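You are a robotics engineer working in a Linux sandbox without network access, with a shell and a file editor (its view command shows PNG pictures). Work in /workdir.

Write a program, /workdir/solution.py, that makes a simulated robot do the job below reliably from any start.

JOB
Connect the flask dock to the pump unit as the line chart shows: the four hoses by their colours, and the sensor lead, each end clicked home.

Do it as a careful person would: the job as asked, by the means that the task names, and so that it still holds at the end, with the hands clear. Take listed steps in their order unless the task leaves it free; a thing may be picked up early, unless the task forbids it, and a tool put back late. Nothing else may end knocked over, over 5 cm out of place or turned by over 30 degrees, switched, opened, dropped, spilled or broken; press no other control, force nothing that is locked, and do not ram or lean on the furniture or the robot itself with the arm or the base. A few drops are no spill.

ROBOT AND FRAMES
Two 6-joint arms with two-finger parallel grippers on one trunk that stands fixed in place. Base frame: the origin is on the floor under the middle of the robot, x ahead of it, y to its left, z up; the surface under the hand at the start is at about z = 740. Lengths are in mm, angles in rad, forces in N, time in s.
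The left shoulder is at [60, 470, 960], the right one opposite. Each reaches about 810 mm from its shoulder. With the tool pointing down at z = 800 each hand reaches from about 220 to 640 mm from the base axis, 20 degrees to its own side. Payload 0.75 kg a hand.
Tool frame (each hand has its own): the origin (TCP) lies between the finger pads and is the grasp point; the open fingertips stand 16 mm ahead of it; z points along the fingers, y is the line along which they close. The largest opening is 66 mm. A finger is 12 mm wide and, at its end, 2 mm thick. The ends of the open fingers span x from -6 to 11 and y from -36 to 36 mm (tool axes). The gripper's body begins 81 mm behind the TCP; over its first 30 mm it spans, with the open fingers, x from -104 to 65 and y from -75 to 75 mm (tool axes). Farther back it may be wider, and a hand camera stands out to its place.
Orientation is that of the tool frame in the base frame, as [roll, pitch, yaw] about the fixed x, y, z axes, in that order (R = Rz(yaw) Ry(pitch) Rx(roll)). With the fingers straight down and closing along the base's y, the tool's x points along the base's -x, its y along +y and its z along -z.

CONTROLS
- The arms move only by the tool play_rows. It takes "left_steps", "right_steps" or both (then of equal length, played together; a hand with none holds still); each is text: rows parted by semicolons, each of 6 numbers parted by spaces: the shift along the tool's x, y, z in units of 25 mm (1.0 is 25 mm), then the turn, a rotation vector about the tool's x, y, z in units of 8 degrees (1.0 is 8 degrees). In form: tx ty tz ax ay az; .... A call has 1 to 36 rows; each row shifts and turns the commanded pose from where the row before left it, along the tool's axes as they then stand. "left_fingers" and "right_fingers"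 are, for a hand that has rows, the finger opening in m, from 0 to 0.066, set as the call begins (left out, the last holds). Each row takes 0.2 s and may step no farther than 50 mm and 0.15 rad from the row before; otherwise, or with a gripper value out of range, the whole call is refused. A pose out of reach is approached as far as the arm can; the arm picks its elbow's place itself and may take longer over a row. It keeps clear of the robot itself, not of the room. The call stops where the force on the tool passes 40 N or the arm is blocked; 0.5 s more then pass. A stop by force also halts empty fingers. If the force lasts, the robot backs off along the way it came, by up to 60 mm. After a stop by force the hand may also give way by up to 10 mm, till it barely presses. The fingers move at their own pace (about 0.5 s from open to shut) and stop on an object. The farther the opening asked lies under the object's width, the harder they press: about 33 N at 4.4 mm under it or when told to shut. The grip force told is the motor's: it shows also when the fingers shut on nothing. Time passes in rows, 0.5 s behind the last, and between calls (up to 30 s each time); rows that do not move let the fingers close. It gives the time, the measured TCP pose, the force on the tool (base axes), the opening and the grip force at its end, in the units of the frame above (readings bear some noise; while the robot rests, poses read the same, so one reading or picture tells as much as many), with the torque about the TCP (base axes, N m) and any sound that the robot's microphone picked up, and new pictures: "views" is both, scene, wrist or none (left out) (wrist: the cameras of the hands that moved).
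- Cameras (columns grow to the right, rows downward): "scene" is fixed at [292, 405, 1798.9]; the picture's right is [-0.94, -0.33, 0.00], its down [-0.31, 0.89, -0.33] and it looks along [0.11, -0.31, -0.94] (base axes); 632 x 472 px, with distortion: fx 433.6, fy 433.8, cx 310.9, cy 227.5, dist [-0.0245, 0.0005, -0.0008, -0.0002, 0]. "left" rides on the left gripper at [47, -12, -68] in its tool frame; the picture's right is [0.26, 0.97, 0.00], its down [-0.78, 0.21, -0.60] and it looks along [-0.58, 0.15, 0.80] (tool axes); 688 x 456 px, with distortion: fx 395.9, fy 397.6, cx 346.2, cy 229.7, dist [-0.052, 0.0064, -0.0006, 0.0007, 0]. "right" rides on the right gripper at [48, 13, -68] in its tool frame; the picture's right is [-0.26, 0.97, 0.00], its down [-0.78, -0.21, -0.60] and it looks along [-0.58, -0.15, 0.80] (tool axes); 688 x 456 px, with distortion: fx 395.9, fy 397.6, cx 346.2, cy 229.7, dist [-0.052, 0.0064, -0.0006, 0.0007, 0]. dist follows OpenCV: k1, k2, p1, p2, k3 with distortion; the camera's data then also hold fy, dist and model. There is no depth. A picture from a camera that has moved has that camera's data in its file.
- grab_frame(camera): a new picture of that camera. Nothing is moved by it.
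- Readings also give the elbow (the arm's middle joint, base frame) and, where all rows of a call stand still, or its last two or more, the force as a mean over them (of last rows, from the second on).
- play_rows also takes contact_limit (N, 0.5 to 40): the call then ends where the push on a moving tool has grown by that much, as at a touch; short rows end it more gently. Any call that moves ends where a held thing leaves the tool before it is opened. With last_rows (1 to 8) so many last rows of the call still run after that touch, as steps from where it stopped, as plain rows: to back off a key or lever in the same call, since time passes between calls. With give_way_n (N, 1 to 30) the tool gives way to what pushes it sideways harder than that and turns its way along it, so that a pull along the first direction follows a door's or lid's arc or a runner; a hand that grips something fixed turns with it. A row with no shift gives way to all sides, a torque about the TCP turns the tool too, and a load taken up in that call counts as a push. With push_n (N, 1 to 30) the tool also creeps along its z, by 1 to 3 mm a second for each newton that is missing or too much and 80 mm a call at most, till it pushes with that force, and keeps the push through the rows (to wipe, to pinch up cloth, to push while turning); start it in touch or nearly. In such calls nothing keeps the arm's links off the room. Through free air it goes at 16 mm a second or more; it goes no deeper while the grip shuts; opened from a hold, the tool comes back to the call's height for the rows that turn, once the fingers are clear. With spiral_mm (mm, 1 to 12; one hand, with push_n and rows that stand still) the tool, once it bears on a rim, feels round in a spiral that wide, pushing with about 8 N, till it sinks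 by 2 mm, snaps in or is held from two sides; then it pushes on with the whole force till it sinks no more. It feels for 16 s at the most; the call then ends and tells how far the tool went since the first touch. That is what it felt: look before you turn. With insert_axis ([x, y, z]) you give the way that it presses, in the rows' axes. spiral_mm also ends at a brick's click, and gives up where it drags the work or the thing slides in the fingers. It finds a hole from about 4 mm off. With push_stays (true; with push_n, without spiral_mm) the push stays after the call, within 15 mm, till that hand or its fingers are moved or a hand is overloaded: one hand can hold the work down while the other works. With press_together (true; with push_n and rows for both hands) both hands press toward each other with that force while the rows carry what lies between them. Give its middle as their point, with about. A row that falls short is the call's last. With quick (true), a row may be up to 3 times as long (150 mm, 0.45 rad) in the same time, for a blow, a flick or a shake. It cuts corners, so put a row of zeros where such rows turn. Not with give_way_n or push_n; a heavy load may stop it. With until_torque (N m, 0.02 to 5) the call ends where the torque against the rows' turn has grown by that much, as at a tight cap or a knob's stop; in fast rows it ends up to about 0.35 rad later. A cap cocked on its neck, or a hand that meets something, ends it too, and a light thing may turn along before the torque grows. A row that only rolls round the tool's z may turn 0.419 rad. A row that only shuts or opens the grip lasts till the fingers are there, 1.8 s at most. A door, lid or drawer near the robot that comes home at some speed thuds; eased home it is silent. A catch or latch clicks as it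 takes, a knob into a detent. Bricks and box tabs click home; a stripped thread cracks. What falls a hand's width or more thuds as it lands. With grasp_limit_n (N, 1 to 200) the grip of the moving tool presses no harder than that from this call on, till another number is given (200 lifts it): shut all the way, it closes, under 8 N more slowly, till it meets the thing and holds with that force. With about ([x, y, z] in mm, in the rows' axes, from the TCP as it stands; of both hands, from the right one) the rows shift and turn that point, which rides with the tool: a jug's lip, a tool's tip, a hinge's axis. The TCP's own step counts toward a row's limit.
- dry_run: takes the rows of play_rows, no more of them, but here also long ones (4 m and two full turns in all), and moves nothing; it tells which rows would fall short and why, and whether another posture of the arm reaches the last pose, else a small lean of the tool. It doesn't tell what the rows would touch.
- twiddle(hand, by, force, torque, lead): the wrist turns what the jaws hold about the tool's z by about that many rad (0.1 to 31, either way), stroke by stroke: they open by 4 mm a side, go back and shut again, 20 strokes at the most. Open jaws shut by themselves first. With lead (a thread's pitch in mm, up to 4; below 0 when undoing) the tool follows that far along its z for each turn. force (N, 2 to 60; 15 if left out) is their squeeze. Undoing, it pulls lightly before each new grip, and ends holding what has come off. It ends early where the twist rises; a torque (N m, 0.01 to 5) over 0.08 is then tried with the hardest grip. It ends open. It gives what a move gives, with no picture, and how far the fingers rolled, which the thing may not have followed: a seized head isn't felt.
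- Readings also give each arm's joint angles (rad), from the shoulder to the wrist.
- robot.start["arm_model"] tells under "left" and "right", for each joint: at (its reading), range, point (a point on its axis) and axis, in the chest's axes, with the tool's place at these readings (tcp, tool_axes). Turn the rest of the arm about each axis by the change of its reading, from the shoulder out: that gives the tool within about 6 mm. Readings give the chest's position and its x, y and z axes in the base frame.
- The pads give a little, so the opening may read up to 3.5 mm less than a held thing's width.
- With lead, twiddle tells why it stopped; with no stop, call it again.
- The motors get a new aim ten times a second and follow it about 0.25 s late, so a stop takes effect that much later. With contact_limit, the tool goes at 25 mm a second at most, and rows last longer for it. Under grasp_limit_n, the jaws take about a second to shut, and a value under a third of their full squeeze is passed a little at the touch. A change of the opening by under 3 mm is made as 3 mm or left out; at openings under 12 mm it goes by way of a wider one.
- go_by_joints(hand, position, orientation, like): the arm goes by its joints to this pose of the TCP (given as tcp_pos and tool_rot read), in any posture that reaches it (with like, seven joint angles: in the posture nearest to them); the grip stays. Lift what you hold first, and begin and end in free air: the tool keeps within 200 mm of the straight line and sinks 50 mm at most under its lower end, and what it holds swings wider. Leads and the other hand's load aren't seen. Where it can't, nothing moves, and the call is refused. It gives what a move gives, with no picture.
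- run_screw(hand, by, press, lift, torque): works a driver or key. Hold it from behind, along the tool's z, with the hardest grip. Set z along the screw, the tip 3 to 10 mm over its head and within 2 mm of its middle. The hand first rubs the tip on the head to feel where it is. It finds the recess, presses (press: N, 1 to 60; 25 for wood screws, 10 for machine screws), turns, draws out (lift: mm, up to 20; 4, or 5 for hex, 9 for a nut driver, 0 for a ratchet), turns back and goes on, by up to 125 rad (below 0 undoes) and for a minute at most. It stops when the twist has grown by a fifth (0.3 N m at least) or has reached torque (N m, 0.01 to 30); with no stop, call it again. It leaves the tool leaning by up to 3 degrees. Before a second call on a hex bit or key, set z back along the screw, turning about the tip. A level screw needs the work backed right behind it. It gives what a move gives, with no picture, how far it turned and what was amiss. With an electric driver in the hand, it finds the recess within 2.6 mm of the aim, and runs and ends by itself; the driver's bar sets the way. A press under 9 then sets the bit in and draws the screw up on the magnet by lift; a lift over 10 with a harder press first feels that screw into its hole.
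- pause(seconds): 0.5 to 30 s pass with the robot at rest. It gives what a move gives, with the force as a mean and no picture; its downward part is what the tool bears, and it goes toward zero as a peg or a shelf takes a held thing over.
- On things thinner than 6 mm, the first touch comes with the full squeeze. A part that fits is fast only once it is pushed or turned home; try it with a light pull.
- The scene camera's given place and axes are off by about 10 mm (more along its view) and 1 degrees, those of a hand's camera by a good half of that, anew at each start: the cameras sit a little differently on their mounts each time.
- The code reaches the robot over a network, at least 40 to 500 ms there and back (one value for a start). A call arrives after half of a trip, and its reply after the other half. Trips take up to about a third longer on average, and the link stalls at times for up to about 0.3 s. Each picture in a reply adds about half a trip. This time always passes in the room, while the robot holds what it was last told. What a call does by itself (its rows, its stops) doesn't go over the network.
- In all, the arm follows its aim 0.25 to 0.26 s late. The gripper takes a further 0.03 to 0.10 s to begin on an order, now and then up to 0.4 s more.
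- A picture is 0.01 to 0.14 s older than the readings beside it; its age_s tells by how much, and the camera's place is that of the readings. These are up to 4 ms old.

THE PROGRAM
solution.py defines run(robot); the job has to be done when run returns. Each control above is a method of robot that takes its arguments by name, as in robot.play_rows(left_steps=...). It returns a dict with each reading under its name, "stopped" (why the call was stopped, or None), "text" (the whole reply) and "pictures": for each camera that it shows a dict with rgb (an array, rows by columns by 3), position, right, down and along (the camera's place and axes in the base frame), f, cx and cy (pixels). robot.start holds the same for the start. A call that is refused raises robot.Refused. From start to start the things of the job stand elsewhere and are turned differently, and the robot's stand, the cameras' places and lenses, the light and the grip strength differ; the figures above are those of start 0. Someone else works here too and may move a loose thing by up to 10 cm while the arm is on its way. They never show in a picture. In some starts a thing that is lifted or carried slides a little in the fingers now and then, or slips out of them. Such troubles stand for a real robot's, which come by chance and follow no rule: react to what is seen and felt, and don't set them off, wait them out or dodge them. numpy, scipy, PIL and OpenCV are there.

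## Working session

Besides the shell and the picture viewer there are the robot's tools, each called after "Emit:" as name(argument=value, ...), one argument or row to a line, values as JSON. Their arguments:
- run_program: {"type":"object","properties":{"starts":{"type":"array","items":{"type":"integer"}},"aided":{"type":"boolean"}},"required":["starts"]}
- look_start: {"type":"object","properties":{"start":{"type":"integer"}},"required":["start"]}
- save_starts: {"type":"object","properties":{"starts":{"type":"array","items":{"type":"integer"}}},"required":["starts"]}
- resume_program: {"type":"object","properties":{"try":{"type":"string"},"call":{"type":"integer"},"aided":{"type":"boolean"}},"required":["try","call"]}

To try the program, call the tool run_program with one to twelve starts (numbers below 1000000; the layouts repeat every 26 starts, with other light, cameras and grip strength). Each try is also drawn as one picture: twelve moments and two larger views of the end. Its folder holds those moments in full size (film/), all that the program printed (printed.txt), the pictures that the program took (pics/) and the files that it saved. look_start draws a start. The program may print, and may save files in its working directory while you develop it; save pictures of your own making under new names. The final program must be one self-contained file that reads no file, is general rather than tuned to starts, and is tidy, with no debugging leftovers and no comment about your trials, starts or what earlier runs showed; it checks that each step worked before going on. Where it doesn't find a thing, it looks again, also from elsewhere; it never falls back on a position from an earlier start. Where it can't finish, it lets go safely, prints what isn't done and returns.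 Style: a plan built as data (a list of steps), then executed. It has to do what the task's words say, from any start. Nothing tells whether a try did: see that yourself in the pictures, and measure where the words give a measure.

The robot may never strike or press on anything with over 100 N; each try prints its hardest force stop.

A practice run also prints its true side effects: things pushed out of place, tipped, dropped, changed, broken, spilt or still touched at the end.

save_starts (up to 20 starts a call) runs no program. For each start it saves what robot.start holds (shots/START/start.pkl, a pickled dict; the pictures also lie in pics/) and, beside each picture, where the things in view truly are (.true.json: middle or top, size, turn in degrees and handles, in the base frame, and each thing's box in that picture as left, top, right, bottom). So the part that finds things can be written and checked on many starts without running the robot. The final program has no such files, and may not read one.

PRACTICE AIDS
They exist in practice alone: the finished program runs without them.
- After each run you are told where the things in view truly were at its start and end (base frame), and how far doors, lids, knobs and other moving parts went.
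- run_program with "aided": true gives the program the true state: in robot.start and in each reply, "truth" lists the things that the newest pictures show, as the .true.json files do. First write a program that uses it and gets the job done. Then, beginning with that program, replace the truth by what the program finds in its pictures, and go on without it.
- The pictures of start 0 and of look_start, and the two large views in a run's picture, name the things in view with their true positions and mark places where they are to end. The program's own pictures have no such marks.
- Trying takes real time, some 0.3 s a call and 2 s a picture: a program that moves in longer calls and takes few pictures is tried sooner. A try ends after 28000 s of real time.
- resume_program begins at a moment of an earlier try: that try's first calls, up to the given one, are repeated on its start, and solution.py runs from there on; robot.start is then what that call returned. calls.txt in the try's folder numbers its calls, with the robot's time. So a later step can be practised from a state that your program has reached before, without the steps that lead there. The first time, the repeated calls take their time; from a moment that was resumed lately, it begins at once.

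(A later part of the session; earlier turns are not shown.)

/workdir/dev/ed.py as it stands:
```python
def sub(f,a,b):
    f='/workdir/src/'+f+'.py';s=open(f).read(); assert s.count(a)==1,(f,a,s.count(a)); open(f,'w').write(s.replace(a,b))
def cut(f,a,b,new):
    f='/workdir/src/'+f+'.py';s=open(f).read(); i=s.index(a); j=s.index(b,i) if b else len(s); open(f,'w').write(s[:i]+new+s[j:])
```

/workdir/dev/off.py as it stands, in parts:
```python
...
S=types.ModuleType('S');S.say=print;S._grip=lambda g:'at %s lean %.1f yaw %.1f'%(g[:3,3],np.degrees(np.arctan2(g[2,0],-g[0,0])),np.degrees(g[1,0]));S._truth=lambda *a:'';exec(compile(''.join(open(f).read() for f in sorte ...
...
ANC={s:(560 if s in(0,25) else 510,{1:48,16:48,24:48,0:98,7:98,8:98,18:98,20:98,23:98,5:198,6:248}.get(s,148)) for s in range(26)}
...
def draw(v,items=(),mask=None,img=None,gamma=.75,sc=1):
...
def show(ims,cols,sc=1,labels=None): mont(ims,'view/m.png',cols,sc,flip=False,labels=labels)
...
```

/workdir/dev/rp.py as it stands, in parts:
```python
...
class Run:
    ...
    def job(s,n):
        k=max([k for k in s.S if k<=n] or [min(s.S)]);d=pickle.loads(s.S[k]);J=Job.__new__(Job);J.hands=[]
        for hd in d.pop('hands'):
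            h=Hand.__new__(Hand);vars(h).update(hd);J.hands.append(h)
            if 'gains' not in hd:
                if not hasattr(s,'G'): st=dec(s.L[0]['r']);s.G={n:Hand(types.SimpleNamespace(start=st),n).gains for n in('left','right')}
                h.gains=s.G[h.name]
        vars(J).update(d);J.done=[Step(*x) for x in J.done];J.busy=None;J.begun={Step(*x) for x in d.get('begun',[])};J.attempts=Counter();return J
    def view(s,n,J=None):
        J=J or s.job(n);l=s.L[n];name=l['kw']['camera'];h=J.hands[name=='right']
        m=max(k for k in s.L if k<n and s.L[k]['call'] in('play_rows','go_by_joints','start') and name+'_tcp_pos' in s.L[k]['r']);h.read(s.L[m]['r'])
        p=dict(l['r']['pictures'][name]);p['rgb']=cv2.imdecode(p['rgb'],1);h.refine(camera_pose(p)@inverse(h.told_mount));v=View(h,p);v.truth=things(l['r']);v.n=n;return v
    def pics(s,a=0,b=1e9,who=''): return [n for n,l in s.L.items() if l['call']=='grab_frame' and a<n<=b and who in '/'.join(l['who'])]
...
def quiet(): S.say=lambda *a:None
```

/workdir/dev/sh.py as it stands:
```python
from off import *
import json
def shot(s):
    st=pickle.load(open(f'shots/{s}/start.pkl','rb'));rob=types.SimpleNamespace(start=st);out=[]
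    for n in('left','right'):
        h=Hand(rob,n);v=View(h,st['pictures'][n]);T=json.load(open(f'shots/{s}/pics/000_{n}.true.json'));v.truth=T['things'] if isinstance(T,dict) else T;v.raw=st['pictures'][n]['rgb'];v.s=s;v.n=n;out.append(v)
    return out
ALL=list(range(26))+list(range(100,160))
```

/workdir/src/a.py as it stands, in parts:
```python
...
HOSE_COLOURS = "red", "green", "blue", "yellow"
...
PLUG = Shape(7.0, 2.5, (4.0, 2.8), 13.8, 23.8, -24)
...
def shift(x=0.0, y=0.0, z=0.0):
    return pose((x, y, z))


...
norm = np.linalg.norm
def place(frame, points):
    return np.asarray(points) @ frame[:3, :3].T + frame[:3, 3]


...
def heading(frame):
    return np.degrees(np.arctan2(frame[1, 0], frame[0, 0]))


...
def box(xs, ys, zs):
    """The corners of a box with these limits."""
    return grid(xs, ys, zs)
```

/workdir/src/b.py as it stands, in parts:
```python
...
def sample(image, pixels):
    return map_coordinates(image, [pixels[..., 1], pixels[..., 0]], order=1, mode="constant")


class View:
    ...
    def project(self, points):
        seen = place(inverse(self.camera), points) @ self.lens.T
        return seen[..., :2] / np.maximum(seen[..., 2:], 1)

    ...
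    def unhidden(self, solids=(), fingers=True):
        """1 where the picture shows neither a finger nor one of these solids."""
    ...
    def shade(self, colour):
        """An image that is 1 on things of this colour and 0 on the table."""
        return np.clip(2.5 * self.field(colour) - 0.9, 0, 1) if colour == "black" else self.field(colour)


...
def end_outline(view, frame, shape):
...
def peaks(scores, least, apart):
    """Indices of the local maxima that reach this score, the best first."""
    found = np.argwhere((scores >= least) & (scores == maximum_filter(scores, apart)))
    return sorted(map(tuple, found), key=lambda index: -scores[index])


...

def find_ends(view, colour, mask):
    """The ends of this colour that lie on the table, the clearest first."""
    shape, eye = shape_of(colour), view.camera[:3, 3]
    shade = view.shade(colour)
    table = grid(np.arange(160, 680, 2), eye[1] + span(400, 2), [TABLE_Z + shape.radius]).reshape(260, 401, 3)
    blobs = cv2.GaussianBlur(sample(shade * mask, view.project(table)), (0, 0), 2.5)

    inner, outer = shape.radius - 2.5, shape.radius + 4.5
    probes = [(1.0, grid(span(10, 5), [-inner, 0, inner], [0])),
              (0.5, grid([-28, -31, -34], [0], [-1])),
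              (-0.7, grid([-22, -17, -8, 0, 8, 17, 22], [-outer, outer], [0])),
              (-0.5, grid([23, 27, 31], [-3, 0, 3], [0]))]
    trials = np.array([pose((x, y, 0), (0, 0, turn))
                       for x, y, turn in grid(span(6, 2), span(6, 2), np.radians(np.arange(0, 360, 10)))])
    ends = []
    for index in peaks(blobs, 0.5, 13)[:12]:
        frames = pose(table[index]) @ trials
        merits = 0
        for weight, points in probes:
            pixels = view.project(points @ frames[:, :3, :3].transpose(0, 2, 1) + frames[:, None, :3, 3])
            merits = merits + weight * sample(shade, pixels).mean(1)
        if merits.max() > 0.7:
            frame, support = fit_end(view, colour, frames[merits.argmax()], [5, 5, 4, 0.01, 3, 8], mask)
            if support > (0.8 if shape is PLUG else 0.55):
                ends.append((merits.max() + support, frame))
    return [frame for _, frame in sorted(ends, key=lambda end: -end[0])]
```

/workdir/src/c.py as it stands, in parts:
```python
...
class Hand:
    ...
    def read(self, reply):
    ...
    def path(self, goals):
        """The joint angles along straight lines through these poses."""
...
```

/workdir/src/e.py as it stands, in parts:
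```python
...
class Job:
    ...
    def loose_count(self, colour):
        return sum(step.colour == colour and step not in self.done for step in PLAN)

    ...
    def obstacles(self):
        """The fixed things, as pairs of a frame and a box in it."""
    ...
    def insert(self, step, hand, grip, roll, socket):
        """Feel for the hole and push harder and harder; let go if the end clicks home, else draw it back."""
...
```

View /workdir/view/m.png

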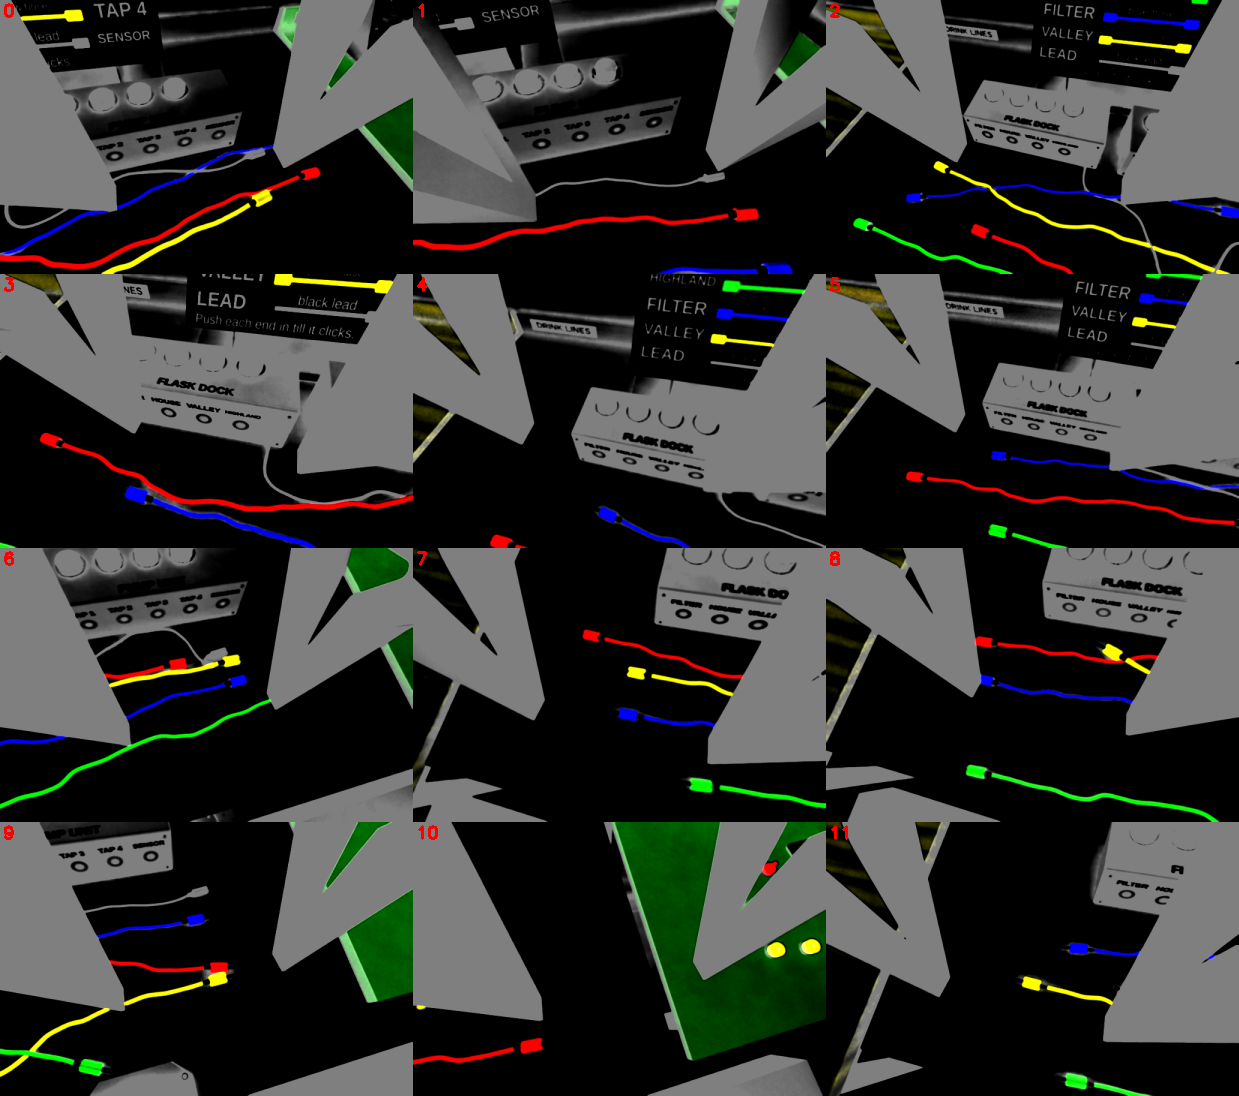

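```bash
cd /workdir && cat > dev/t25.py <<'E'
from rp import *
from sh import shot,ALL
from multiprocessing import Pool
quiet()
def colour_of(v,t):
    if t['name']=='sensor plug': return 'black'
    c=np.array(t['centre']);best=min(((min(norm(c-np.array(k)) for k in h['corners']),h['name'].split()[0]) for h in v.truth if h['name'].endswith(' hose')),default=(0,None))
    return best[1]
def ev(run):
    R=Run(run);out=[];ns=[n for n in R.pics(35,1e9,'look_from')]
    if run=='025_start4': ns=ns[:32]
    for n in ns:
        J=R.job(n);v=R.view(n,J);mask=v.unhidden([place(f@shift(x=10),c) for f,c in J.obstacles()])
        T=[t for t in v.truth if t['name'] in('hose coupling','sensor plug') and t['centre'][2]<770]
        found=[(c,e) for c in HOSE_COLOURS+('black',) if J.loose_count(c) for e in find_ends(v,c,mask)]
        for c,e in found:
            d=min([norm(np.array(t['centre'])-e[:3,3]) for t in T if (t['name']=='sensor plug')==(c=='black')] or [999])
            if d>22: out.append(('FP',run,n,c,e[:3,3].round().tolist()))
        for t in T:
            c=np.array(t['centre'],float);px=v.project(c+box((-18,18),(-25,25),(0,)))
            if sample(mask,px).min()<1: continue
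            ok=any(norm(c-e[:3,3])<22 and (t['name']=='sensor plug')==(k=='black') for k,e in found)
            out.append(('OK' if ok else 'FN',run,n,t['name'][-4:],t['centre']))
    return out
if __name__=='__main__':
    runs=[p.split('/')[1] for p in sorted(glob.glob('runs/*/states.pkl')) if '024' not in p and (len(sys.argv)<2 or any(a in p for a in sys.argv[1:]))]
    O=sum(Pool(2).map(ev,runs,1),[]);print(Counter(o[0] for o in O))
    for o in O:
        if o[0]!='OK': print(*o)
E
time python3 dev/t25.py
```

```text
Counter({'OK': 624, 'FN': 27})
FN 022_start44 392 plug [426.0, -335.0, 747.0]
FN 023_start6 44 plug [487.0, -147.0, 747.0]
FN 023_start6 46 plug [487.0, -147.0, 747.0]
FN 023_start6 50 plug [487.0, -147.0, 747.0]
FN 023_start6 106 plug [472.0, -105.0, 747.0]
FN 023_start6 161 plug [394.0, 1.0, 748.0]
FN 023_start6 177 plug [394.0, 1.0, 748.0]
FN 023_start6 190 plug [394.0, 1.0, 748.0]
FN 023_start6 202 plug [394.0, 1.0, 748.0]
FN 023_start6 215 plug [394.0, 1.0, 748.0]
FN 023_start6 227 plug [394.0, 1.0, 748.0]
FN 023_start6 508 plug [430.0, 146.0, 753.0]
FN 023_start6 558 plug [429.0, 140.0, 753.0]
FN 023_start6 569 plug [429.0, 140.0, 753.0]
FN 023_start6 580 plug [429.0, 140.0, 753.0]
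FN 023_start6 591 plug [429.0, 140.0, 753.0]
FN 023_start6 605 plug [429.0, 140.0, 753.0]
FN 023_start6 675 plug [437.0, 149.0, 751.0]
FN 023_start6 681 plug [437.0, 149.0, 751.0]
FN 023_start6 692 plug [437.0, 149.0, 751.0]
FN 023_start6 703 plug [437.0, 149.0, 751.0]
FN 023_start6 714 plug [437.0, 149.0, 751.0]
FN 023_start6 725 plug [437.0, 149.0, 751.0]
FN 023_start6 736 plug [437.0, 149.0, 751.0]
FN 023_start6 747 plug [437.0, 149.0, 751.0]
FN 025_start4 78 plug [437.0, -156.0, 747.0]
FN 025_start4 146 plug [437.0, -156.0, 747.0]
real	2m35.555s
user	4m37.258s
sys	0m12.358s
```

```bash
cd /workdir && cat > dev/t26.py <<'E'
from rp import *
quiet()
ims=[];lab=[]
for run,n in (('022_start44',392),('023_start6',44),('023_start6',106),('023_start6',161),('023_start6',508),('023_start6',675),('025_start4',78),('025_start4',146)):
    R=Run(run);v=R.view(n);t=[t for t in v.truth if t['name']=='sensor plug'][0];x,y=v.project(np.array(t['centre'],float)).astype(int)
    J=R.job(n);mask=v.unhidden([place(f@shift(x=10),c) for f,c in J.obstacles()])
    for img in (None,v.shade('black')*(.5+.5*mask)):
        im=draw(v,img=img)[::-1,::-1];im=cv2.copyMakeBorder(im,60,60,60,60,0)[y+15:y+105,x:x+120][::-1,::-1];ims.append(np.ascontiguousarray(im));lab.append(str(n))
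show(ims,4,2.5,lab)
E
python3 dev/t26.py
```

```text
(no output)
```

View /workdir/view/m.png

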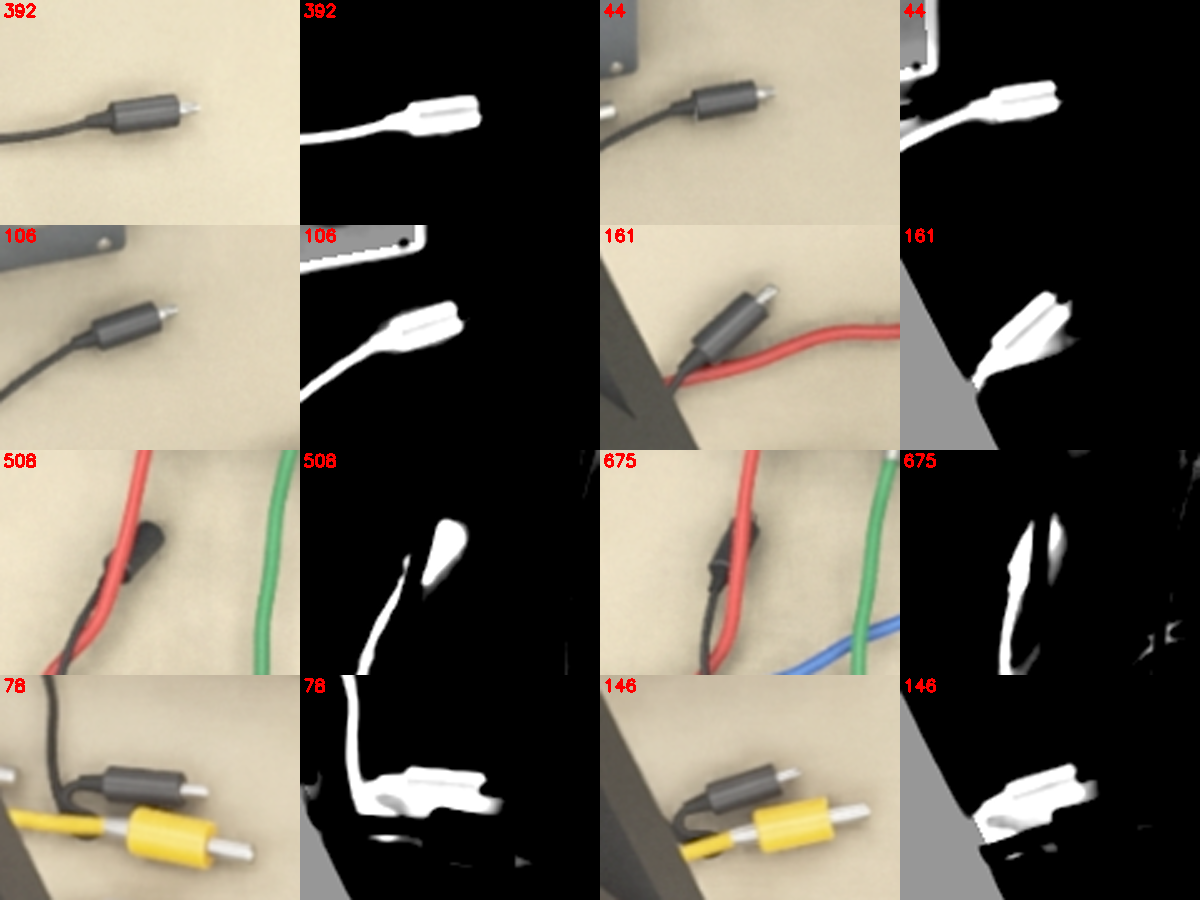

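```bash
cd /workdir && cat > dev/t27.py <<'E'
from rp import *
quiet()
fe=S.fit_end
ims=[];lab=[]
def spy(view,colour,guess,*a):
    f,s=fe(view,colour,guess,*a);print('   guess',guess[:3,3],round(heading(guess)),'fit',f[:3,3],round(heading(f)),'support %.2f'%s);L.append(f);return f,s
S.fit_end=spy
for run,n in (('022_start44',392),('023_start6',44),('023_start6',106),('023_start6',161),('023_start6',508),('023_start6',675),('025_start4',78),('025_start4',146)):
    R=Run(run);v=R.view(n);t=[t for t in v.truth if t['name']=='sensor plug'][0];x,y=v.project(np.array(t['centre'],float)).astype(int)
    J=R.job(n);mask=v.unhidden([place(f@shift(x=10),c) for f,c in J.obstacles()]);L=[]
    print(n,t['centre']);find_ends(v,'black',mask)
    im=draw(v,[(f,end_outline(v,f,PLUG)) for f in L],sc=3)[::-1,::-1];im=cv2.copyMakeBorder(im,180,180,180,180,0)[3*y+45:3*y+315,3*x+30:3*x+330][::-1,::-1];ims.append(np.ascontiguousarray(im));lab.append(str(n))
show(ims,4,1,lab)
E
python3 dev/t27.py
```

```text
392 [426.0, -335.0, 747.0]
   guess [ 600.  -530.5  747. ] 0 fit [ 599.1 -529.3  746.9] 6 support 0.48
   guess [ 586.  -530.5  747. ] 70 fit [ 579.9 -526.4  741.6] 70 support 0.25
   guess [ 208.  -532.5  747. ] 180 fit [ 209.1 -533.1  747.8] -180 support 0.55
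   guess [ 250.  -526.5  747. ] 20 fit [ 247.7 -529.9  749.1] 10 support 0.39
   guess [ 160.  -362.5  747. ] 100 fit [ 161.  -361.4  746.7] 91 support 0.35
   guess [ 158.  -378.5  747. ] 60 fit [ 155.8 -373.3  746.1] 62 support 0.16
   guess [ 154.  -400.5  747. ] 110 fit [ 160.5 -399.   745.5] 91 support 0.30
   guess [ 156.  -434.5  747. ] 40 fit [ 153.9 -441.2  750. ] 36 support 0.14
   guess [ 156.  -456.5  747. ] 20 fit [ 153.6 -455.1  746.9] 20 support 0.16
   guess [ 156.  -482.5  747. ] 20 fit [ 153.4 -479.6  746.3] 20 support 0.18
   guess [ 156.  -502.5  747. ] 20 fit [ 153.2 -499.8  746.3] 20 support 0.16
   guess [ 158.  -532.5  747. ] -90 fit [ 161.4 -536.6  748.8] -90 support 0.33
44 [487.0, -147.0, 747.0]
   guess [ 166.  -384.5  747. ] 0 fit [ 168.3 -391.2  750.3] -2 support 0.16
   guess [ 166.  -382.5  747. ] 0 fit [ 168.2 -389.7  750.6] -2 support 0.15
   guess [ 154.  -380.5  747. ] -120 fit [ 153.1 -379.9  746.9] -119 support 0.02
   guess [ 166.  -366.5  747. ] 0 fit [ 167.7 -371.3  749.2] -1 support 0.13
   guess [ 166.  -366.5  747. ] 0 fit [ 167.7 -371.3  749.2] -1 support 0.13
   guess [ 166.  -366.5  747. ] 0 fit [ 167.7 -371.3  749.2] -1 support 0.13
   guess [ 166.  -366.5  747. ] 0 fit [ 167.7 -371.3  749.2] -1 support 0.13
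   guess [ 166.  -366.5  747. ] 0 fit [ 167.7 -371.3  749.2] -1 support 0.13
   guess [ 166.  -366.5  747. ] 0 fit [ 167.7 -371.3  749.2] -1 support 0.13
   guess [ 166.  -366.5  747. ] 0 fit [ 167.7 -371.3  749.2] -1 support 0.13
   guess [ 166.  -358.5  747. ] 0 fit [ 167.6 -363.6  749.3] -1 support 0.13
   guess [ 166.  -358.5  747. ] 0 fit [ 167.6 -363.6  749.3] -1 support 0.13
106 [472.0, -105.0, 747.0]
   guess [ 166.  -378.8  747. ] 0 fit [ 167.5 -384.7  750. ] -1 support 0.15
   guess [ 166.  -378.8  747. ] 0 fit [ 167.5 -384.7  750. ] -1 support 0.15
   guess [ 166.  -376.8  747. ] 10 fit [ 168.2 -380.8  749.3] 14 support 0.24
   guess [ 166.  -374.8  747. ] 0 fit [ 167.7 -381.2  750.2] -2 support 0.14
   guess [ 166.  -370.8  747. ] 0 fit [ 167.3 -375.9  749.5] -1 support 0.13
   guess [ 166.  -370.8  747. ] 0 fit [ 167.3 -375.9  749.5] -1 support 0.13
   guess [ 166.  -366.8  747. ] 0 fit [ 167.2 -371.7  749.4] -1 support 0.13
   guess [ 166.  -366.8  747. ] 0 fit [ 167.2 -371.7  749.4] -1 support 0.13
   guess [ 166.  -364.8  747. ] 0 fit [ 167.1 -369.8  749.4] -1 support 0.13
   guess [ 166.  -362.8  747. ] 0 fit [ 167.3 -369.4  750.2] -2 support 0.13
   guess [ 166.  -360.8  747. ] 0 fit [ 167.  -364.9  748.9] -1 support 0.13
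   guess [ 166.  -358.8  747. ] 0 fit [ 167.  -362.9  748.9] -1 support 0.13
161 [394.0, 1.0, 748.0]
   guess [ 166.  -376.3  747. ] 0 fit [ 167.4 -381.7  749.8] -1 support 0.15
   guess [ 166.  -374.3  747. ] 0 fit [ 167.4 -379.9  749.9] -1 support 0.15
   guess [ 166.  -372.3  747. ] 10 fit [ 168.  -375.9  748.8] 11 support 0.19
   guess [ 166.  -370.3  747. ] 0 fit [ 167.  -373.8  748.7] 0 support 0.13
   guess [ 166.  -368.3  747. ] 0 fit [ 167.2 -373.1  749.4] -1 support 0.13
   guess [ 166.  -366.3  747. ] 0 fit [ 167.8 -375.   751.5] -3 support 0.14
   guess [ 166.  -364.3  747. ] 0 fit [ 167.1 -370.1  749.9] -1 support 0.13
   guess [ 166.  -360.3  747. ] 0 fit [ 167.  -364.9  749.2] -1 support 0.13
   guess [ 166.  -360.3  747. ] 0 fit [ 167.  -364.9  749.2] -1 support 0.13
   guess [ 166.  -358.3  747. ] 0 fit [ 167.2 -364.6  750.1] -2 support 0.13
   guess [ 166.  -356.3  747. ] 0 fit [ 167.1 -361.5  749.5] -1 support 0.13
   guess [ 166.  -354.3  747. ] 0 fit [ 167.1 -359.6  749.6] -1 support 0.13
508 [430.0, 146.0, 753.0]
   guess [162.  214.1 747. ] -90 fit [164.9 216.7 747.5] -89 support 0.33
   guess [436.  150.1 747. ] -30 fit [434.1 154.1 746.9] -24 support 0.61
   guess [280.  202.1 747. ] 120 fit [280.9 204.3 747.5] 121 support 0.20
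   guess [510.  260.1 747. ] -160 fit [509.2 260.1 746.7] -163 support 0.09
   guess [512.  304.1 747. ] 90 fit [515.6 300.6 747. ] 91 support 0.36
   guess [306.  170.1 747. ] 170 fit [309.1 174.3 748. ] 164 support 0.19
675 [437.0, 149.0, 751.0]
   guess [166.  191.1 747. ] -70 fit [166.  193.5 747.8] -88 support 0.32
   guess [190.   95.1 747. ] 100 fit [189.6 102.  747.6] 102 support 0.42
   guess [512.  261.1 747. ] -140 fit [517.4 259.2 748.4] -138 support 0.06
   guess [512.  303.1 747. ] 100 fit [516.2 295.5 745.9] 92 support 0.44
   guess [434.  163.1 747. ] 10 fit [442.2 156.7 747.9] -3 support 0.43
   guess [294.  211.1 747. ] -100 fit [290.6 204.1 745.3] -102 support 0.26
78 [437.0, -156.0, 747.0]
   guess [ 254.  -481.7  747. ] 180 fit [ 251.7 -478.8  749.1] -180 support 0.49
   guess [ 434.  -153.7  747. ] -80 fit [ 435.6 -155.9  747.3] -83 support 0.75
   guess [504.  -69.7 747. ] -100 fit [504.8 -67.3 748.7] -97 support 0.33
   guess [ 394.  -483.7  747. ] -170 fit [ 393.9 -483.5  745.9] -179 support 0.44
   guess [ 356.  -483.7  747. ] -170 fit [ 354.8 -483.7  746.3] -179 support 0.45
   guess [ 336.  -483.7  747. ] 170 fit [ 336.7 -484.5  746.6] 175 support 0.49
   guess [ 186.  -157.7  747. ] 90 fit [ 185.8 -153.5  748.9] 90 support 0.51
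   guess [ 512.  -177.7  747. ] -120 fit [ 511.9 -177.6  747. ] -119 support 0.11
146 [437.0, -156.0, 747.0]
   guess [ 164.  -559.6  747. ] -90 fit [ 167.8 -561.2  747.4] -89 support 0.38
   guess [ 636.  -475.6  747. ] 0 fit [ 636.2 -475.   747.7] 9 support 0.44
   guess [ 608.  -471.6  747. ] 160 fit [ 608.4 -474.3  748.6] 170 support 0.39
   guess [ 584.  -475.6  747. ] 70 fit [ 577.5 -472.5  742.3] 68 support 0.22
   guess [ 254.  -477.6  747. ] 160 fit [ 253.8 -479.9  747.9] 167 support 0.40
   guess [ 434.  -153.6  747. ] -70 fit [ 435.9 -154.4  746.4] -81 support 0.79
   guess [ 510.  -123.6  747. ] -110 fit [ 512.3 -119.7  748.7] -93 support 0.42
   guess [ 510.  -161.6  747. ] 110 fit [ 511.3 -161.5  747.5] 108 support 0.08
```

View /workdir/view/m.png

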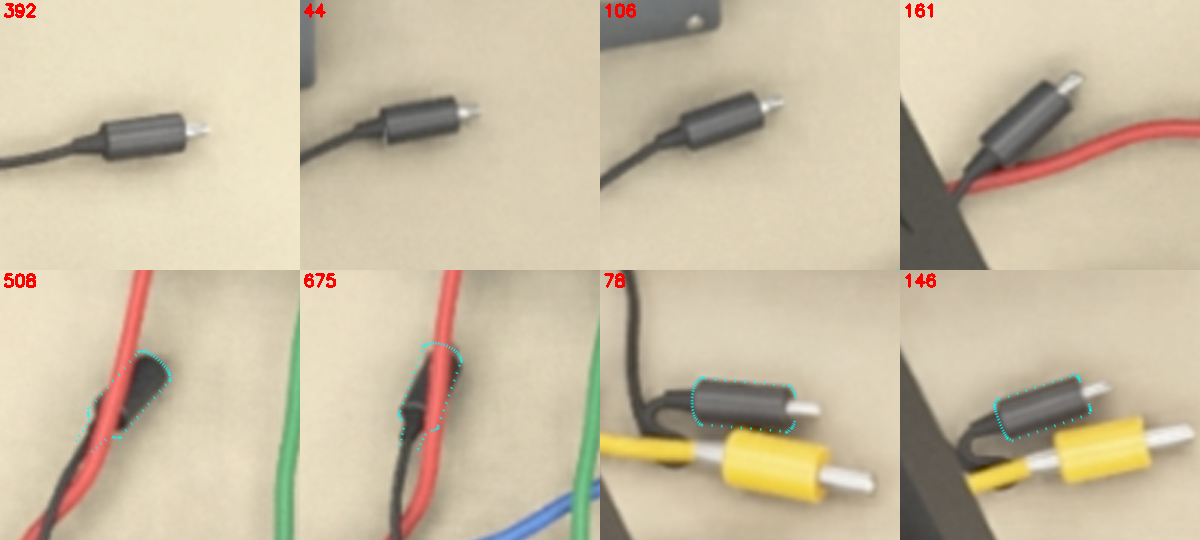

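```bash
cd /workdir && python3 - <<'E'
import sys; sys.path.insert(0,'dev')
from ed import *
sub('b','''    blobs = cv2.GaussianBlur(sample(shade * mask, view.project(table)), (0, 0), 2.5)
''','''    plan = sample(shade * mask, view.project(table))
    blobs = cv2.GaussianBlur(plan, (0, 0), 2.5) - cv2.GaussianBlur(plan, (0, 0), 8)
''')
sub('b',"peaks(blobs, 0.5, 13)[:12]","peaks(blobs, 0.27, 13)[:12]")
sub('b',"if support > (0.8 if shape is PLUG else 0.55):","if support > 0.58:")
E
grep -E "stopped" runs/025_start0/out.txt | cut -c1-200; ./sc 025_start0 241 | tail -22;  ./sc 025_start0 278 | grep -vE "^[0-9]+ " ; ./sc 025_start0 301; python3 dev/t25.py
```

```text
210 push/press l t408 [545.4 200.7 795.8] F [-4  2  5] op 15.3  stopped in row 5 (left hand): the force on the tool passed its limit at 40 N (the readings are from after the stop); the commanded pose 
271 push/press r t526 [ 545.  -110.1  796. ] F [-2 -1  4] op 15.5  stopped in row 4 (right hand): the force on the tool passed its limit at 40 N (the readings are from after the stop); the commanded p
 socket [ 561.5 -116.2 787. ] [ 0.1 -1.9 0.2] hits 195/208
 miss [-4.1 0.3 -0.8] [-0.6 0.3] TRUE [528, -115, 785] tilt 90
267 insert/press r t518 [ 531.5 -109.9 796.5] F [-10 -8 0] op 15.5 
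 entered [ 5.1 -0.2 -0.5] [-0.1 0.3 -0.2] TRUE [537, -115, 785] tilt 89
268 push/press r t521 [ 537.3 -110.4 796.1] F [-16 -4 1] op 15.5 
 pushed 12 [11. -0.6 -0.8] [ 0. -0.2 -0. ] TRUE [543, -115, 785] tilt 90
269 push/press r t523 [ 541.4 -110.7 796.8] F [-16 3 -3] op 15.5 
 pushed 18 [15.1 -0.9 -0.3] [-0. -0.1 -0. ] TRUE [547, -115, 785] tilt 89
270 push/press r t525 [ 544.6 -110.7 796.2] F [-15 7 -5] op 15.5 snap 
 pushed 23 [18.2 -1. -1.1] [-0.1 0. -0.3] TRUE [549, -115, 785] tilt 90
271 push/press r t526 [ 545. -110.1 796. ] F [-2 -1 4] op 15.5 the force on the tool passed its limit at 40 N (the readings a
 pushed 25 [18.4 -0.4 -1.5] [-0.5 0.4 -0.2] TRUE [549, -115, 785] tilt 90
272 insert/press r t529 [ 544.2 -110.3 796.5] F [ 18 15 -11] op 15.5 
 relaxed [18. -0.3 -0.5] [ 0.1 -0.5 0.3] TRUE [549, -115, 785] tilt 90
273 insert/set_fingers r t530 [ 547.1 -107.3 819.4] F [ 6 6 -3] op 25.4 
274 insert/press r t532 [ 483.8 -111.3 906.7] F [ 6 6 -1] op 25.4 
TROUBLE the right hand fell short
275 withdraw/set_fingers r t534 [ 483.7 -111.4 906.7] F [ 6 5 -2] op 25.4 
276 withdraw/press r t535 [ 471.3 -113.6 949.9] F [ 6 6 -2] op 25.4 
277 withdraw/press r t537 [ 452.8 -128.1 1028.9] F [ 0 0 -4] op 25.4 
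278 withdraw/reset_aim r t538 [ 452.9 -128.3 1027.6] F [0 0 2] op 25.4 
STEP green pump TAP 2
 checkpoint 278
 grasp left roll 7 at [ 1.6 0. 13.6] lean 22.0 yaw 0.0 corner 6.4 -3.6
 hover [368.5 -90.2 746.7] -99 pitch -1 support 1.00 TRUE [368, -90, 749] tilt 88
 hover [368.1 -90. 747. ] -99 pitch -1 support 0.99 TRUE [368, -90, 749] tilt 88
 grip at [ 2.7 -0.1 13.2] lean 23.2 yaw 0.4 corner 7.6 -3.4 support 0.84
 insertion roll None
 lay at [349.6 -45.6 748.5] -75
STEP green pump TAP 2
 checkpoint 301
302 park/press l t588 [ 298.7 404.7 1046.1] F [ 0 0 -4] op 65.5 
303 look_from/press r t592 [ 301.5 -67.2 1035.7] F [-5 -7 -4] op 65.3 
 grasp left roll 0 at [ 1.2 0. 12.4] lean 22.0 yaw 0.0 corner 6.4 -4.8
306 park/press r t597 [ 303.7 -398.9 1046.9] F [5 1 1] op 65.3 
307 pick/press l t602 [356.4 -14.9 826.7] F [1 0 3] op 25.6 
 hover [351.7 -54.9 746.4] -100 pitch -3 support 1.00 TRUE [351, -55, 749] tilt 86
309 settle/press l t606 [352.5 -51.1 778.6] F [-6 8 0] op 25.6 
 hover [351.6 -54.6 747.3] -100 pitch -3 support 0.99 TRUE [351, -55, 749] tilt 86
311 settle/press l t608 [352.8 -49.9 767.2] F [0 0 2] op 25.6 
312 pick/press l t610 [352.4 -48.2 756.8] F [-1 2 2] op 25.6 
313 pick/press l t612 [352. -48. 755.5] F [-3 4 4] op 25.6 
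314 pick/press l t615 [352.3 -48.4 755.4] F [-2 2 4] op 25.6 
315 pick/set_fingers l t616 [353.5 -49.2 755.2] F [-3 4 6] op 15.5 
316 press l t618 [351.4 -49.7 783.3] F [ 1 0 -4] op 15.5 
 grip at [ 0.7 -0.1 11.6] lean 21.9 yaw -0.4 corner 6.3 -5.7 support 0.78
 insertion roll None
 lay at [373.6 -85.4 748.5] -90
319 carry/press l t622 [372.9 -77.6 768.1] F [-2 4 2] op 15.5 
320 lay/press l t624 [372.2 -77.3 758.2] F [-4 7 2] op 15.5 
321 lay/set_fingers l t626 [372.5 -77.7 758.5] F [ 3 -5 0] op 25.4 
322 lay/press l t628 [374.4 -79.5 827.8] F [ 2 -2 -3] op 25.4 
STEP green pump TAP 2
Counter({'OK': 650, 'FP': 138, 'FN': 1})
FP 022_start18 90 black [207.0, -533.0, 748.0]
FP 022_start44 326 black [164.0, 646.0, 745.0]
FP 023_start0 39 black [192.0, 654.0, 747.0]
FP 023_start0 161 black [192.0, 655.0, 748.0]
FP 023_start0 170 black [253.0, -532.0, 747.0]
FP 023_start0 175 black [564.0, 338.0, 750.0]
FP 023_start0 177 black [234.0, 233.0, 748.0]
FP 023_start0 278 black [253.0, -532.0, 747.0]
FP 023_start1 43 black [618.0, 625.0, 747.0]
FP 023_start1 48 black [330.0, -576.0, 748.0]
FP 023_start1 48 black [257.0, -575.0, 750.0]
FP 023_start1 50 black [510.0, -582.0, 746.0]
FP 023_start1 73 black [213.0, -577.0, 748.0]
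FP 023_start1 73 black [329.0, -576.0, 748.0]
FP 023_start1 90 black [213.0, -576.0, 749.0]
FP 023_start1 90 black [267.0, -575.0, 750.0]
FP 023_start1 109 black [213.0, -577.0, 749.0]
FP 023_start1 109 black [328.0, -576.0, 748.0]
FP 023_start1 109 black [277.0, -575.0, 749.0]
FP 023_start1 139 black [278.0, -575.0, 750.0]
FP 023_start1 235 black [331.0, -576.0, 748.0]
FP 023_start1 298 black [333.0, -576.0, 748.0]
FP 023_start1 324 black [354.0, 620.0, 747.0]
FP 023_start10 39 black [505.0, 395.0, 747.0]
FP 023_start10 44 black [185.0, -100.0, 748.0]
FP 023_start10 46 black [217.0, -480.0, 748.0]
FP 023_start10 46 black [512.0, -192.0, 748.0]
FP 023_start10 50 black [217.0, -479.0, 749.0]
FP 023_start10 96 black [217.0, -479.0, 749.0]
FP 023_start10 218 black [217.0, -479.0, 749.0]
FP 023_start10 347 black [217.0, -480.0, 748.0]
FP 023_start10 398 black [310.0, 721.0, 748.0]
FP 023_start10 536 black [184.0, -98.0, 747.0]
FP 023_start10 594 black [325.0, 721.0, 748.0]
FP 023_start10 736 black [217.0, -480.0, 748.0]
FP 023_start10 736 black [513.0, -192.0, 747.0]
FP 023_start3 46 black [216.0, -480.0, 748.0]
FP 023_start3 48 black [261.0, -487.0, 747.0]
FP 023_start3 52 black [216.0, -481.0, 747.0]
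FP 023_start3 58 black [262.0, -487.0, 747.0]
FP 023_start3 61 black [561.0, 452.0, 744.0]
FP 023_start3 65 black [164.0, 705.0, 746.0]
FP 023_start3 80 black [575.0, -479.0, 747.0]
FP 023_start3 106 black [163.0, 705.0, 746.0]
FP 023_start3 108 black [561.0, 451.0, 744.0]
FP 023_start3 115 black [217.0, -480.0, 748.0]
FP 023_start3 117 black [261.0, -487.0, 747.0]
FP 023_start3 129 black [395.0, -481.0, 747.0]
FP 023_start3 131 black [576.0, -478.0, 742.0]
FP 023_start3 131 black [566.0, -479.0, 745.0]
FP 023_start3 262 black [217.0, -481.0, 748.0]
FP 023_start3 262 black [513.0, -192.0, 747.0]
FP 023_start3 332 black [164.0, 705.0, 746.0]
FP 023_start3 366 black [217.0, -480.0, 748.0]
FP 023_start3 372 black [262.0, -487.0, 748.0]
FP 023_start3 410 black [217.0, -480.0, 748.0]
FP 023_start3 410 black [513.0, -192.0, 747.0]
FP 023_start3 445 black [216.0, -480.0, 748.0]
FP 023_start5 39 black [285.0, 765.0, 749.0]
FP 023_start5 39 black [389.0, 767.0, 747.0]
FP 023_start5 39 black [326.0, 766.0, 749.0]
FP 023_start5 41 black [607.0, 777.0, 746.0]
FP 023_start5 44 black [215.0, -428.0, 747.0]
FP 023_start5 46 black [642.0, -432.0, 748.0]
FP 023_start5 46 black [602.0, -433.0, 747.0]
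FP 023_start5 46 black [584.0, -432.0, 748.0]
FP 023_start5 46 black [545.0, -433.0, 746.0]
FP 023_start5 48 blue [311.0, -785.0, 750.0]
FP 023_start5 48 black [309.0, -771.0, 748.0]
FP 023_start5 50 black [215.0, -428.0, 748.0]
FP 023_start5 73 black [389.0, 768.0, 747.0]
FP 023_start5 73 black [332.0, 766.0, 749.0]
FP 023_start5 93 black [324.0, 766.0, 749.0]
FP 023_start5 93 black [279.0, 765.0, 749.0]
FP 023_start5 124 black [570.0, -433.0, 747.0]
FP 023_start5 124 black [582.0, -432.0, 748.0]
FP 023_start5 153 black [606.0, 778.0, 746.0]
FP 023_start5 153 black [332.0, 774.0, 747.0]
FP 023_start5 153 black [579.0, 775.0, 750.0]
FP 023_start5 155 black [330.0, 766.0, 749.0]
FP 023_start5 155 black [291.0, 766.0, 749.0]
FP 023_start5 159 black [185.0, 104.0, 747.0]
FP 023_start5 181 black [215.0, -428.0, 748.0]
FP 023_start5 181 black [349.0, -427.0, 747.0]
FP 023_start5 192 black [184.0, 103.0, 747.0]
FP 023_start5 229 black [611.0, 777.0, 746.0]
FP 023_start5 229 black [165.0, 751.0, 744.0]
FP 023_start5 229 black [561.0, 774.0, 749.0]
FP 023_start5 261 black [215.0, -428.0, 747.0]
FP 023_start5 293 black [215.0, -428.0, 748.0]
FP 023_start5 293 black [287.0, -425.0, 749.0]
FP 023_start5 326 black [611.0, 778.0, 745.0]
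FP 023_start5 326 black [286.0, 774.0, 747.0]
FP 023_start5 346 black [604.0, 777.0, 746.0]
FP 023_start5 346 black [334.0, 774.0, 747.0]
FP 023_start5 375 black [610.0, 777.0, 746.0]
FP 023_start5 375 black [560.0, 775.0, 749.0]
FP 023_start5 375 black [286.0, 774.0, 746.0]
FP 023_start6 44 black [222.0, -374.0, 748.0]
FP 023_start6 48 black [320.0, -719.0, 748.0]
FP 023_start6 50 black [222.0, -374.0, 748.0]
FP 023_start6 158 black [191.0, 102.0, 747.0]
FP 023_start6 215 black [194.0, -97.0, 747.0]
FP 023_start6 322 black [196.0, -203.0, 747.0]
FP 023_start6 330 blue [321.0, -732.0, 750.0]
FP 023_start6 330 black [320.0, -718.0, 749.0]
FP 023_start6 375 black [194.0, -96.0, 746.0]
FP 023_start6 505 black [222.0, -373.0, 748.0]
FP 023_start6 517 blue [321.0, -732.0, 751.0]
FP 023_start6 517 black [320.0, -720.0, 748.0]
FP 023_start6 555 black [222.0, -373.0, 748.0]
FP 023_start6 672 black [222.0, -373.0, 748.0]
FN 023_start6 675 plug [437.0, 149.0, 751.0]
FP 025_start0 48 black [254.0, -532.0, 748.0]
FP 025_start0 151 black [566.0, 339.0, 748.0]
FP 025_start0 357 black [192.0, 654.0, 747.0]
FP 025_start0 391 black [254.0, -532.0, 748.0]
FP 025_start4 39 black [576.0, 444.0, 744.0]
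FP 025_start4 41 black [148.0, 696.0, 746.0]
FP 025_start4 41 black [313.0, 717.0, 749.0]
FP 025_start4 48 black [214.0, -482.0, 748.0]
FP 025_start4 50 black [258.0, -489.0, 746.0]
FP 025_start4 53 black [148.0, 698.0, 747.0]
FP 025_start4 53 black [311.0, 717.0, 748.0]
FP 025_start4 55 black [525.0, 400.0, 750.0]
FP 025_start4 57 black [575.0, 444.0, 744.0]
FP 025_start4 64 black [214.0, -482.0, 749.0]
FP 025_start4 66 black [258.0, -489.0, 747.0]
FP 025_start4 80 black [558.0, -485.0, 744.0]
FP 025_start4 80 black [536.0, -487.0, 746.0]
FP 025_start4 80 black [499.0, -490.0, 748.0]
FP 025_start4 109 black [576.0, 444.0, 744.0]
FP 025_start4 146 black [214.0, -482.0, 748.0]
FP 025_start4 266 black [576.0, 444.0, 745.0]
FP 025_start4 268 black [148.0, 696.0, 746.0]
FP 025_start4 268 black [313.0, 717.0, 748.0]
FP 025_start4 272 black [525.0, 399.0, 750.0]
FP 025_start4 277 black [214.0, -483.0, 748.0]
FP 025_start4 279 black [259.0, -489.0, 747.0]
```

```bash
cd /workdir && cat > dev/t28.py <<'E'
from rp import *
from multiprocessing import Pool
quiet()
src=open('src/b.py').read();src=src[src.index('def find_ends'):].replace("support > 0.58","support > 0.3").replace("ends.append((merits.max() + support, frame))","ends.append((merits.max() + support, (frame,merits.max(),support,blobs[index])))")
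exec(src,S.__dict__)
def ev(run):
    R=Run(run);out=[];ns=[n for n in R.pics(35,1e9,'look_from')]
    if run=='025_start4': ns=ns[:32]
    a=ANC[R.seed]
    for n in ns:
        J=R.job(n);v=R.view(n,J);mask=v.unhidden([place(f@shift(x=10),c) for f,c in J.obstacles()])
        T=[t for t in v.truth if t['name']=='sensor plug']
        if not J.loose_count('black'): continue
        for e,m,s,b in S.find_ends(v,'black',mask):
            if not(a[0]-305<e[0,3] and a[1]-608<e[1,3]<a[1]+550): continue
            d=min([norm(np.array(t['centre'])-e[:3,3]) for t in T] or [999])
            out.append((d<22,run,n,e[:3,3].round().tolist(),round(float(m),2),round(float(s),2),round(float(b),2)))
    return out
if __name__=='__main__':
    runs=[p.split('/')[1] for p in sorted(glob.glob('runs/*/states.pkl')) if '024' not in p]
    O=sum(Pool(2).map(ev,runs,1),[]);print(Counter(o[0] for o in O))
    for o in sorted([o for o in O if o[0]],key=lambda o:o[5])[:22]: print(*o)
    for o in sorted([o for o in O if not o[0]],key=lambda o:-o[5])[:25]: print(*o)
E
python3 dev/t28.py
```

```text
Counter({np.False_: 416, np.True_: 139})
True 023_start6 514 [436.0, 152.0, 748.0] 1.15 0.41 0.45
True 023_start6 675 [442.0, 157.0, 748.0] 1.09 0.43 0.4
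True 023_start6 605 [433.0, 149.0, 747.0] 1.31 0.58 0.59
True 025_start4 80 [437.0, -158.0, 747.0] 1.33 0.59 0.62
True 023_start10 73 [467.0, -285.0, 749.0] 1.31 0.6 0.64
True 023_start6 508 [434.0, 154.0, 747.0] 1.2 0.61 0.57
True 023_start6 591 [433.0, 148.0, 747.0] 1.23 0.62 0.6
True 025_start0 325 [498.0, -299.0, 750.0] 1.28 0.62 0.62
True 023_start6 558 [433.0, 148.0, 747.0] 1.21 0.64 0.59
True 023_start6 580 [433.0, 148.0, 747.0] 1.22 0.64 0.58
True 023_start6 569 [433.0, 148.0, 747.0] 1.27 0.65 0.59
True 025_start0 144 [499.0, -299.0, 750.0] 1.3 0.65 0.62
True 025_start0 304 [499.0, -298.0, 750.0] 1.31 0.65 0.62
True 023_start6 714 [441.0, 155.0, 746.0] 1.5 0.67 0.6
True 025_start0 280 [499.0, -299.0, 749.0] 1.31 0.68 0.62
True 023_start6 703 [441.0, 155.0, 746.0] 1.5 0.69 0.59
True 023_start0 44 [498.0, -299.0, 749.0] 1.32 0.7 0.62
True 023_start0 272 [499.0, -300.0, 748.0] 1.32 0.7 0.62
True 023_start0 168 [499.0, -300.0, 747.0] 1.34 0.71 0.61
True 023_start0 319 [499.0, -301.0, 748.0] 1.32 0.71 0.62
True 025_start0 46 [499.0, -299.0, 750.0] 1.31 0.71 0.62
True 023_start6 747 [441.0, 155.0, 746.0] 1.49 0.74 0.6
False 025_start4 55 [525.0, 400.0, 750.0] 1.1 0.64 0.46
False 025_start4 272 [525.0, 399.0, 750.0] 1.1 0.64 0.47
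False 023_start10 39 [505.0, 395.0, 747.0] 1.19 0.63 0.3
False 025_start0 151 [566.0, 339.0, 748.0] 1.2 0.63 0.38
False 023_start0 175 [564.0, 338.0, 750.0] 1.13 0.62 0.33
False 023_start3 108 [561.0, 451.0, 744.0] 1.09 0.6 0.33
False 025_start4 57 [575.0, 444.0, 744.0] 1.02 0.6 0.35
False 025_start4 109 [576.0, 444.0, 744.0] 1.02 0.6 0.35
False 023_start10 46 [512.0, -192.0, 748.0] 1.11 0.59 0.33
False 023_start10 736 [513.0, -192.0, 747.0] 1.26 0.59 0.28
False 023_start3 262 [513.0, -192.0, 747.0] 1.26 0.59 0.27
False 023_start3 410 [513.0, -192.0, 747.0] 1.27 0.59 0.27
False 025_start4 39 [576.0, 444.0, 744.0] 1.02 0.59 0.32
False 025_start4 266 [576.0, 444.0, 745.0] 1.01 0.59 0.31
False 023_start3 61 [561.0, 452.0, 744.0] 1.09 0.58 0.33
False 023_start3 115 [513.0, -192.0, 747.0] 1.24 0.58 0.28
False 023_start3 198 [502.0, 393.0, 746.0] 1.21 0.58 0.38
False 023_start0 175 [561.0, 28.0, 750.0] 0.96 0.57 0.36
False 023_start0 281 [641.0, 380.0, 745.0] 1.07 0.57 0.35
False 023_start10 37 [563.0, 453.0, 745.0] 1.13 0.57 0.38
False 023_start10 135 [563.0, 453.0, 745.0] 1.1 0.57 0.39
False 022_start18 39 [584.0, 387.0, 750.0] 1.08 0.56 0.35
False 022_start18 53 [583.0, 386.0, 750.0] 1.07 0.56 0.33
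False 022_start44 39 [512.0, 338.0, 747.0] 1.19 0.56 0.37
False 023_start3 37 [562.0, 452.0, 745.0] 1.07 0.56 0.33
```

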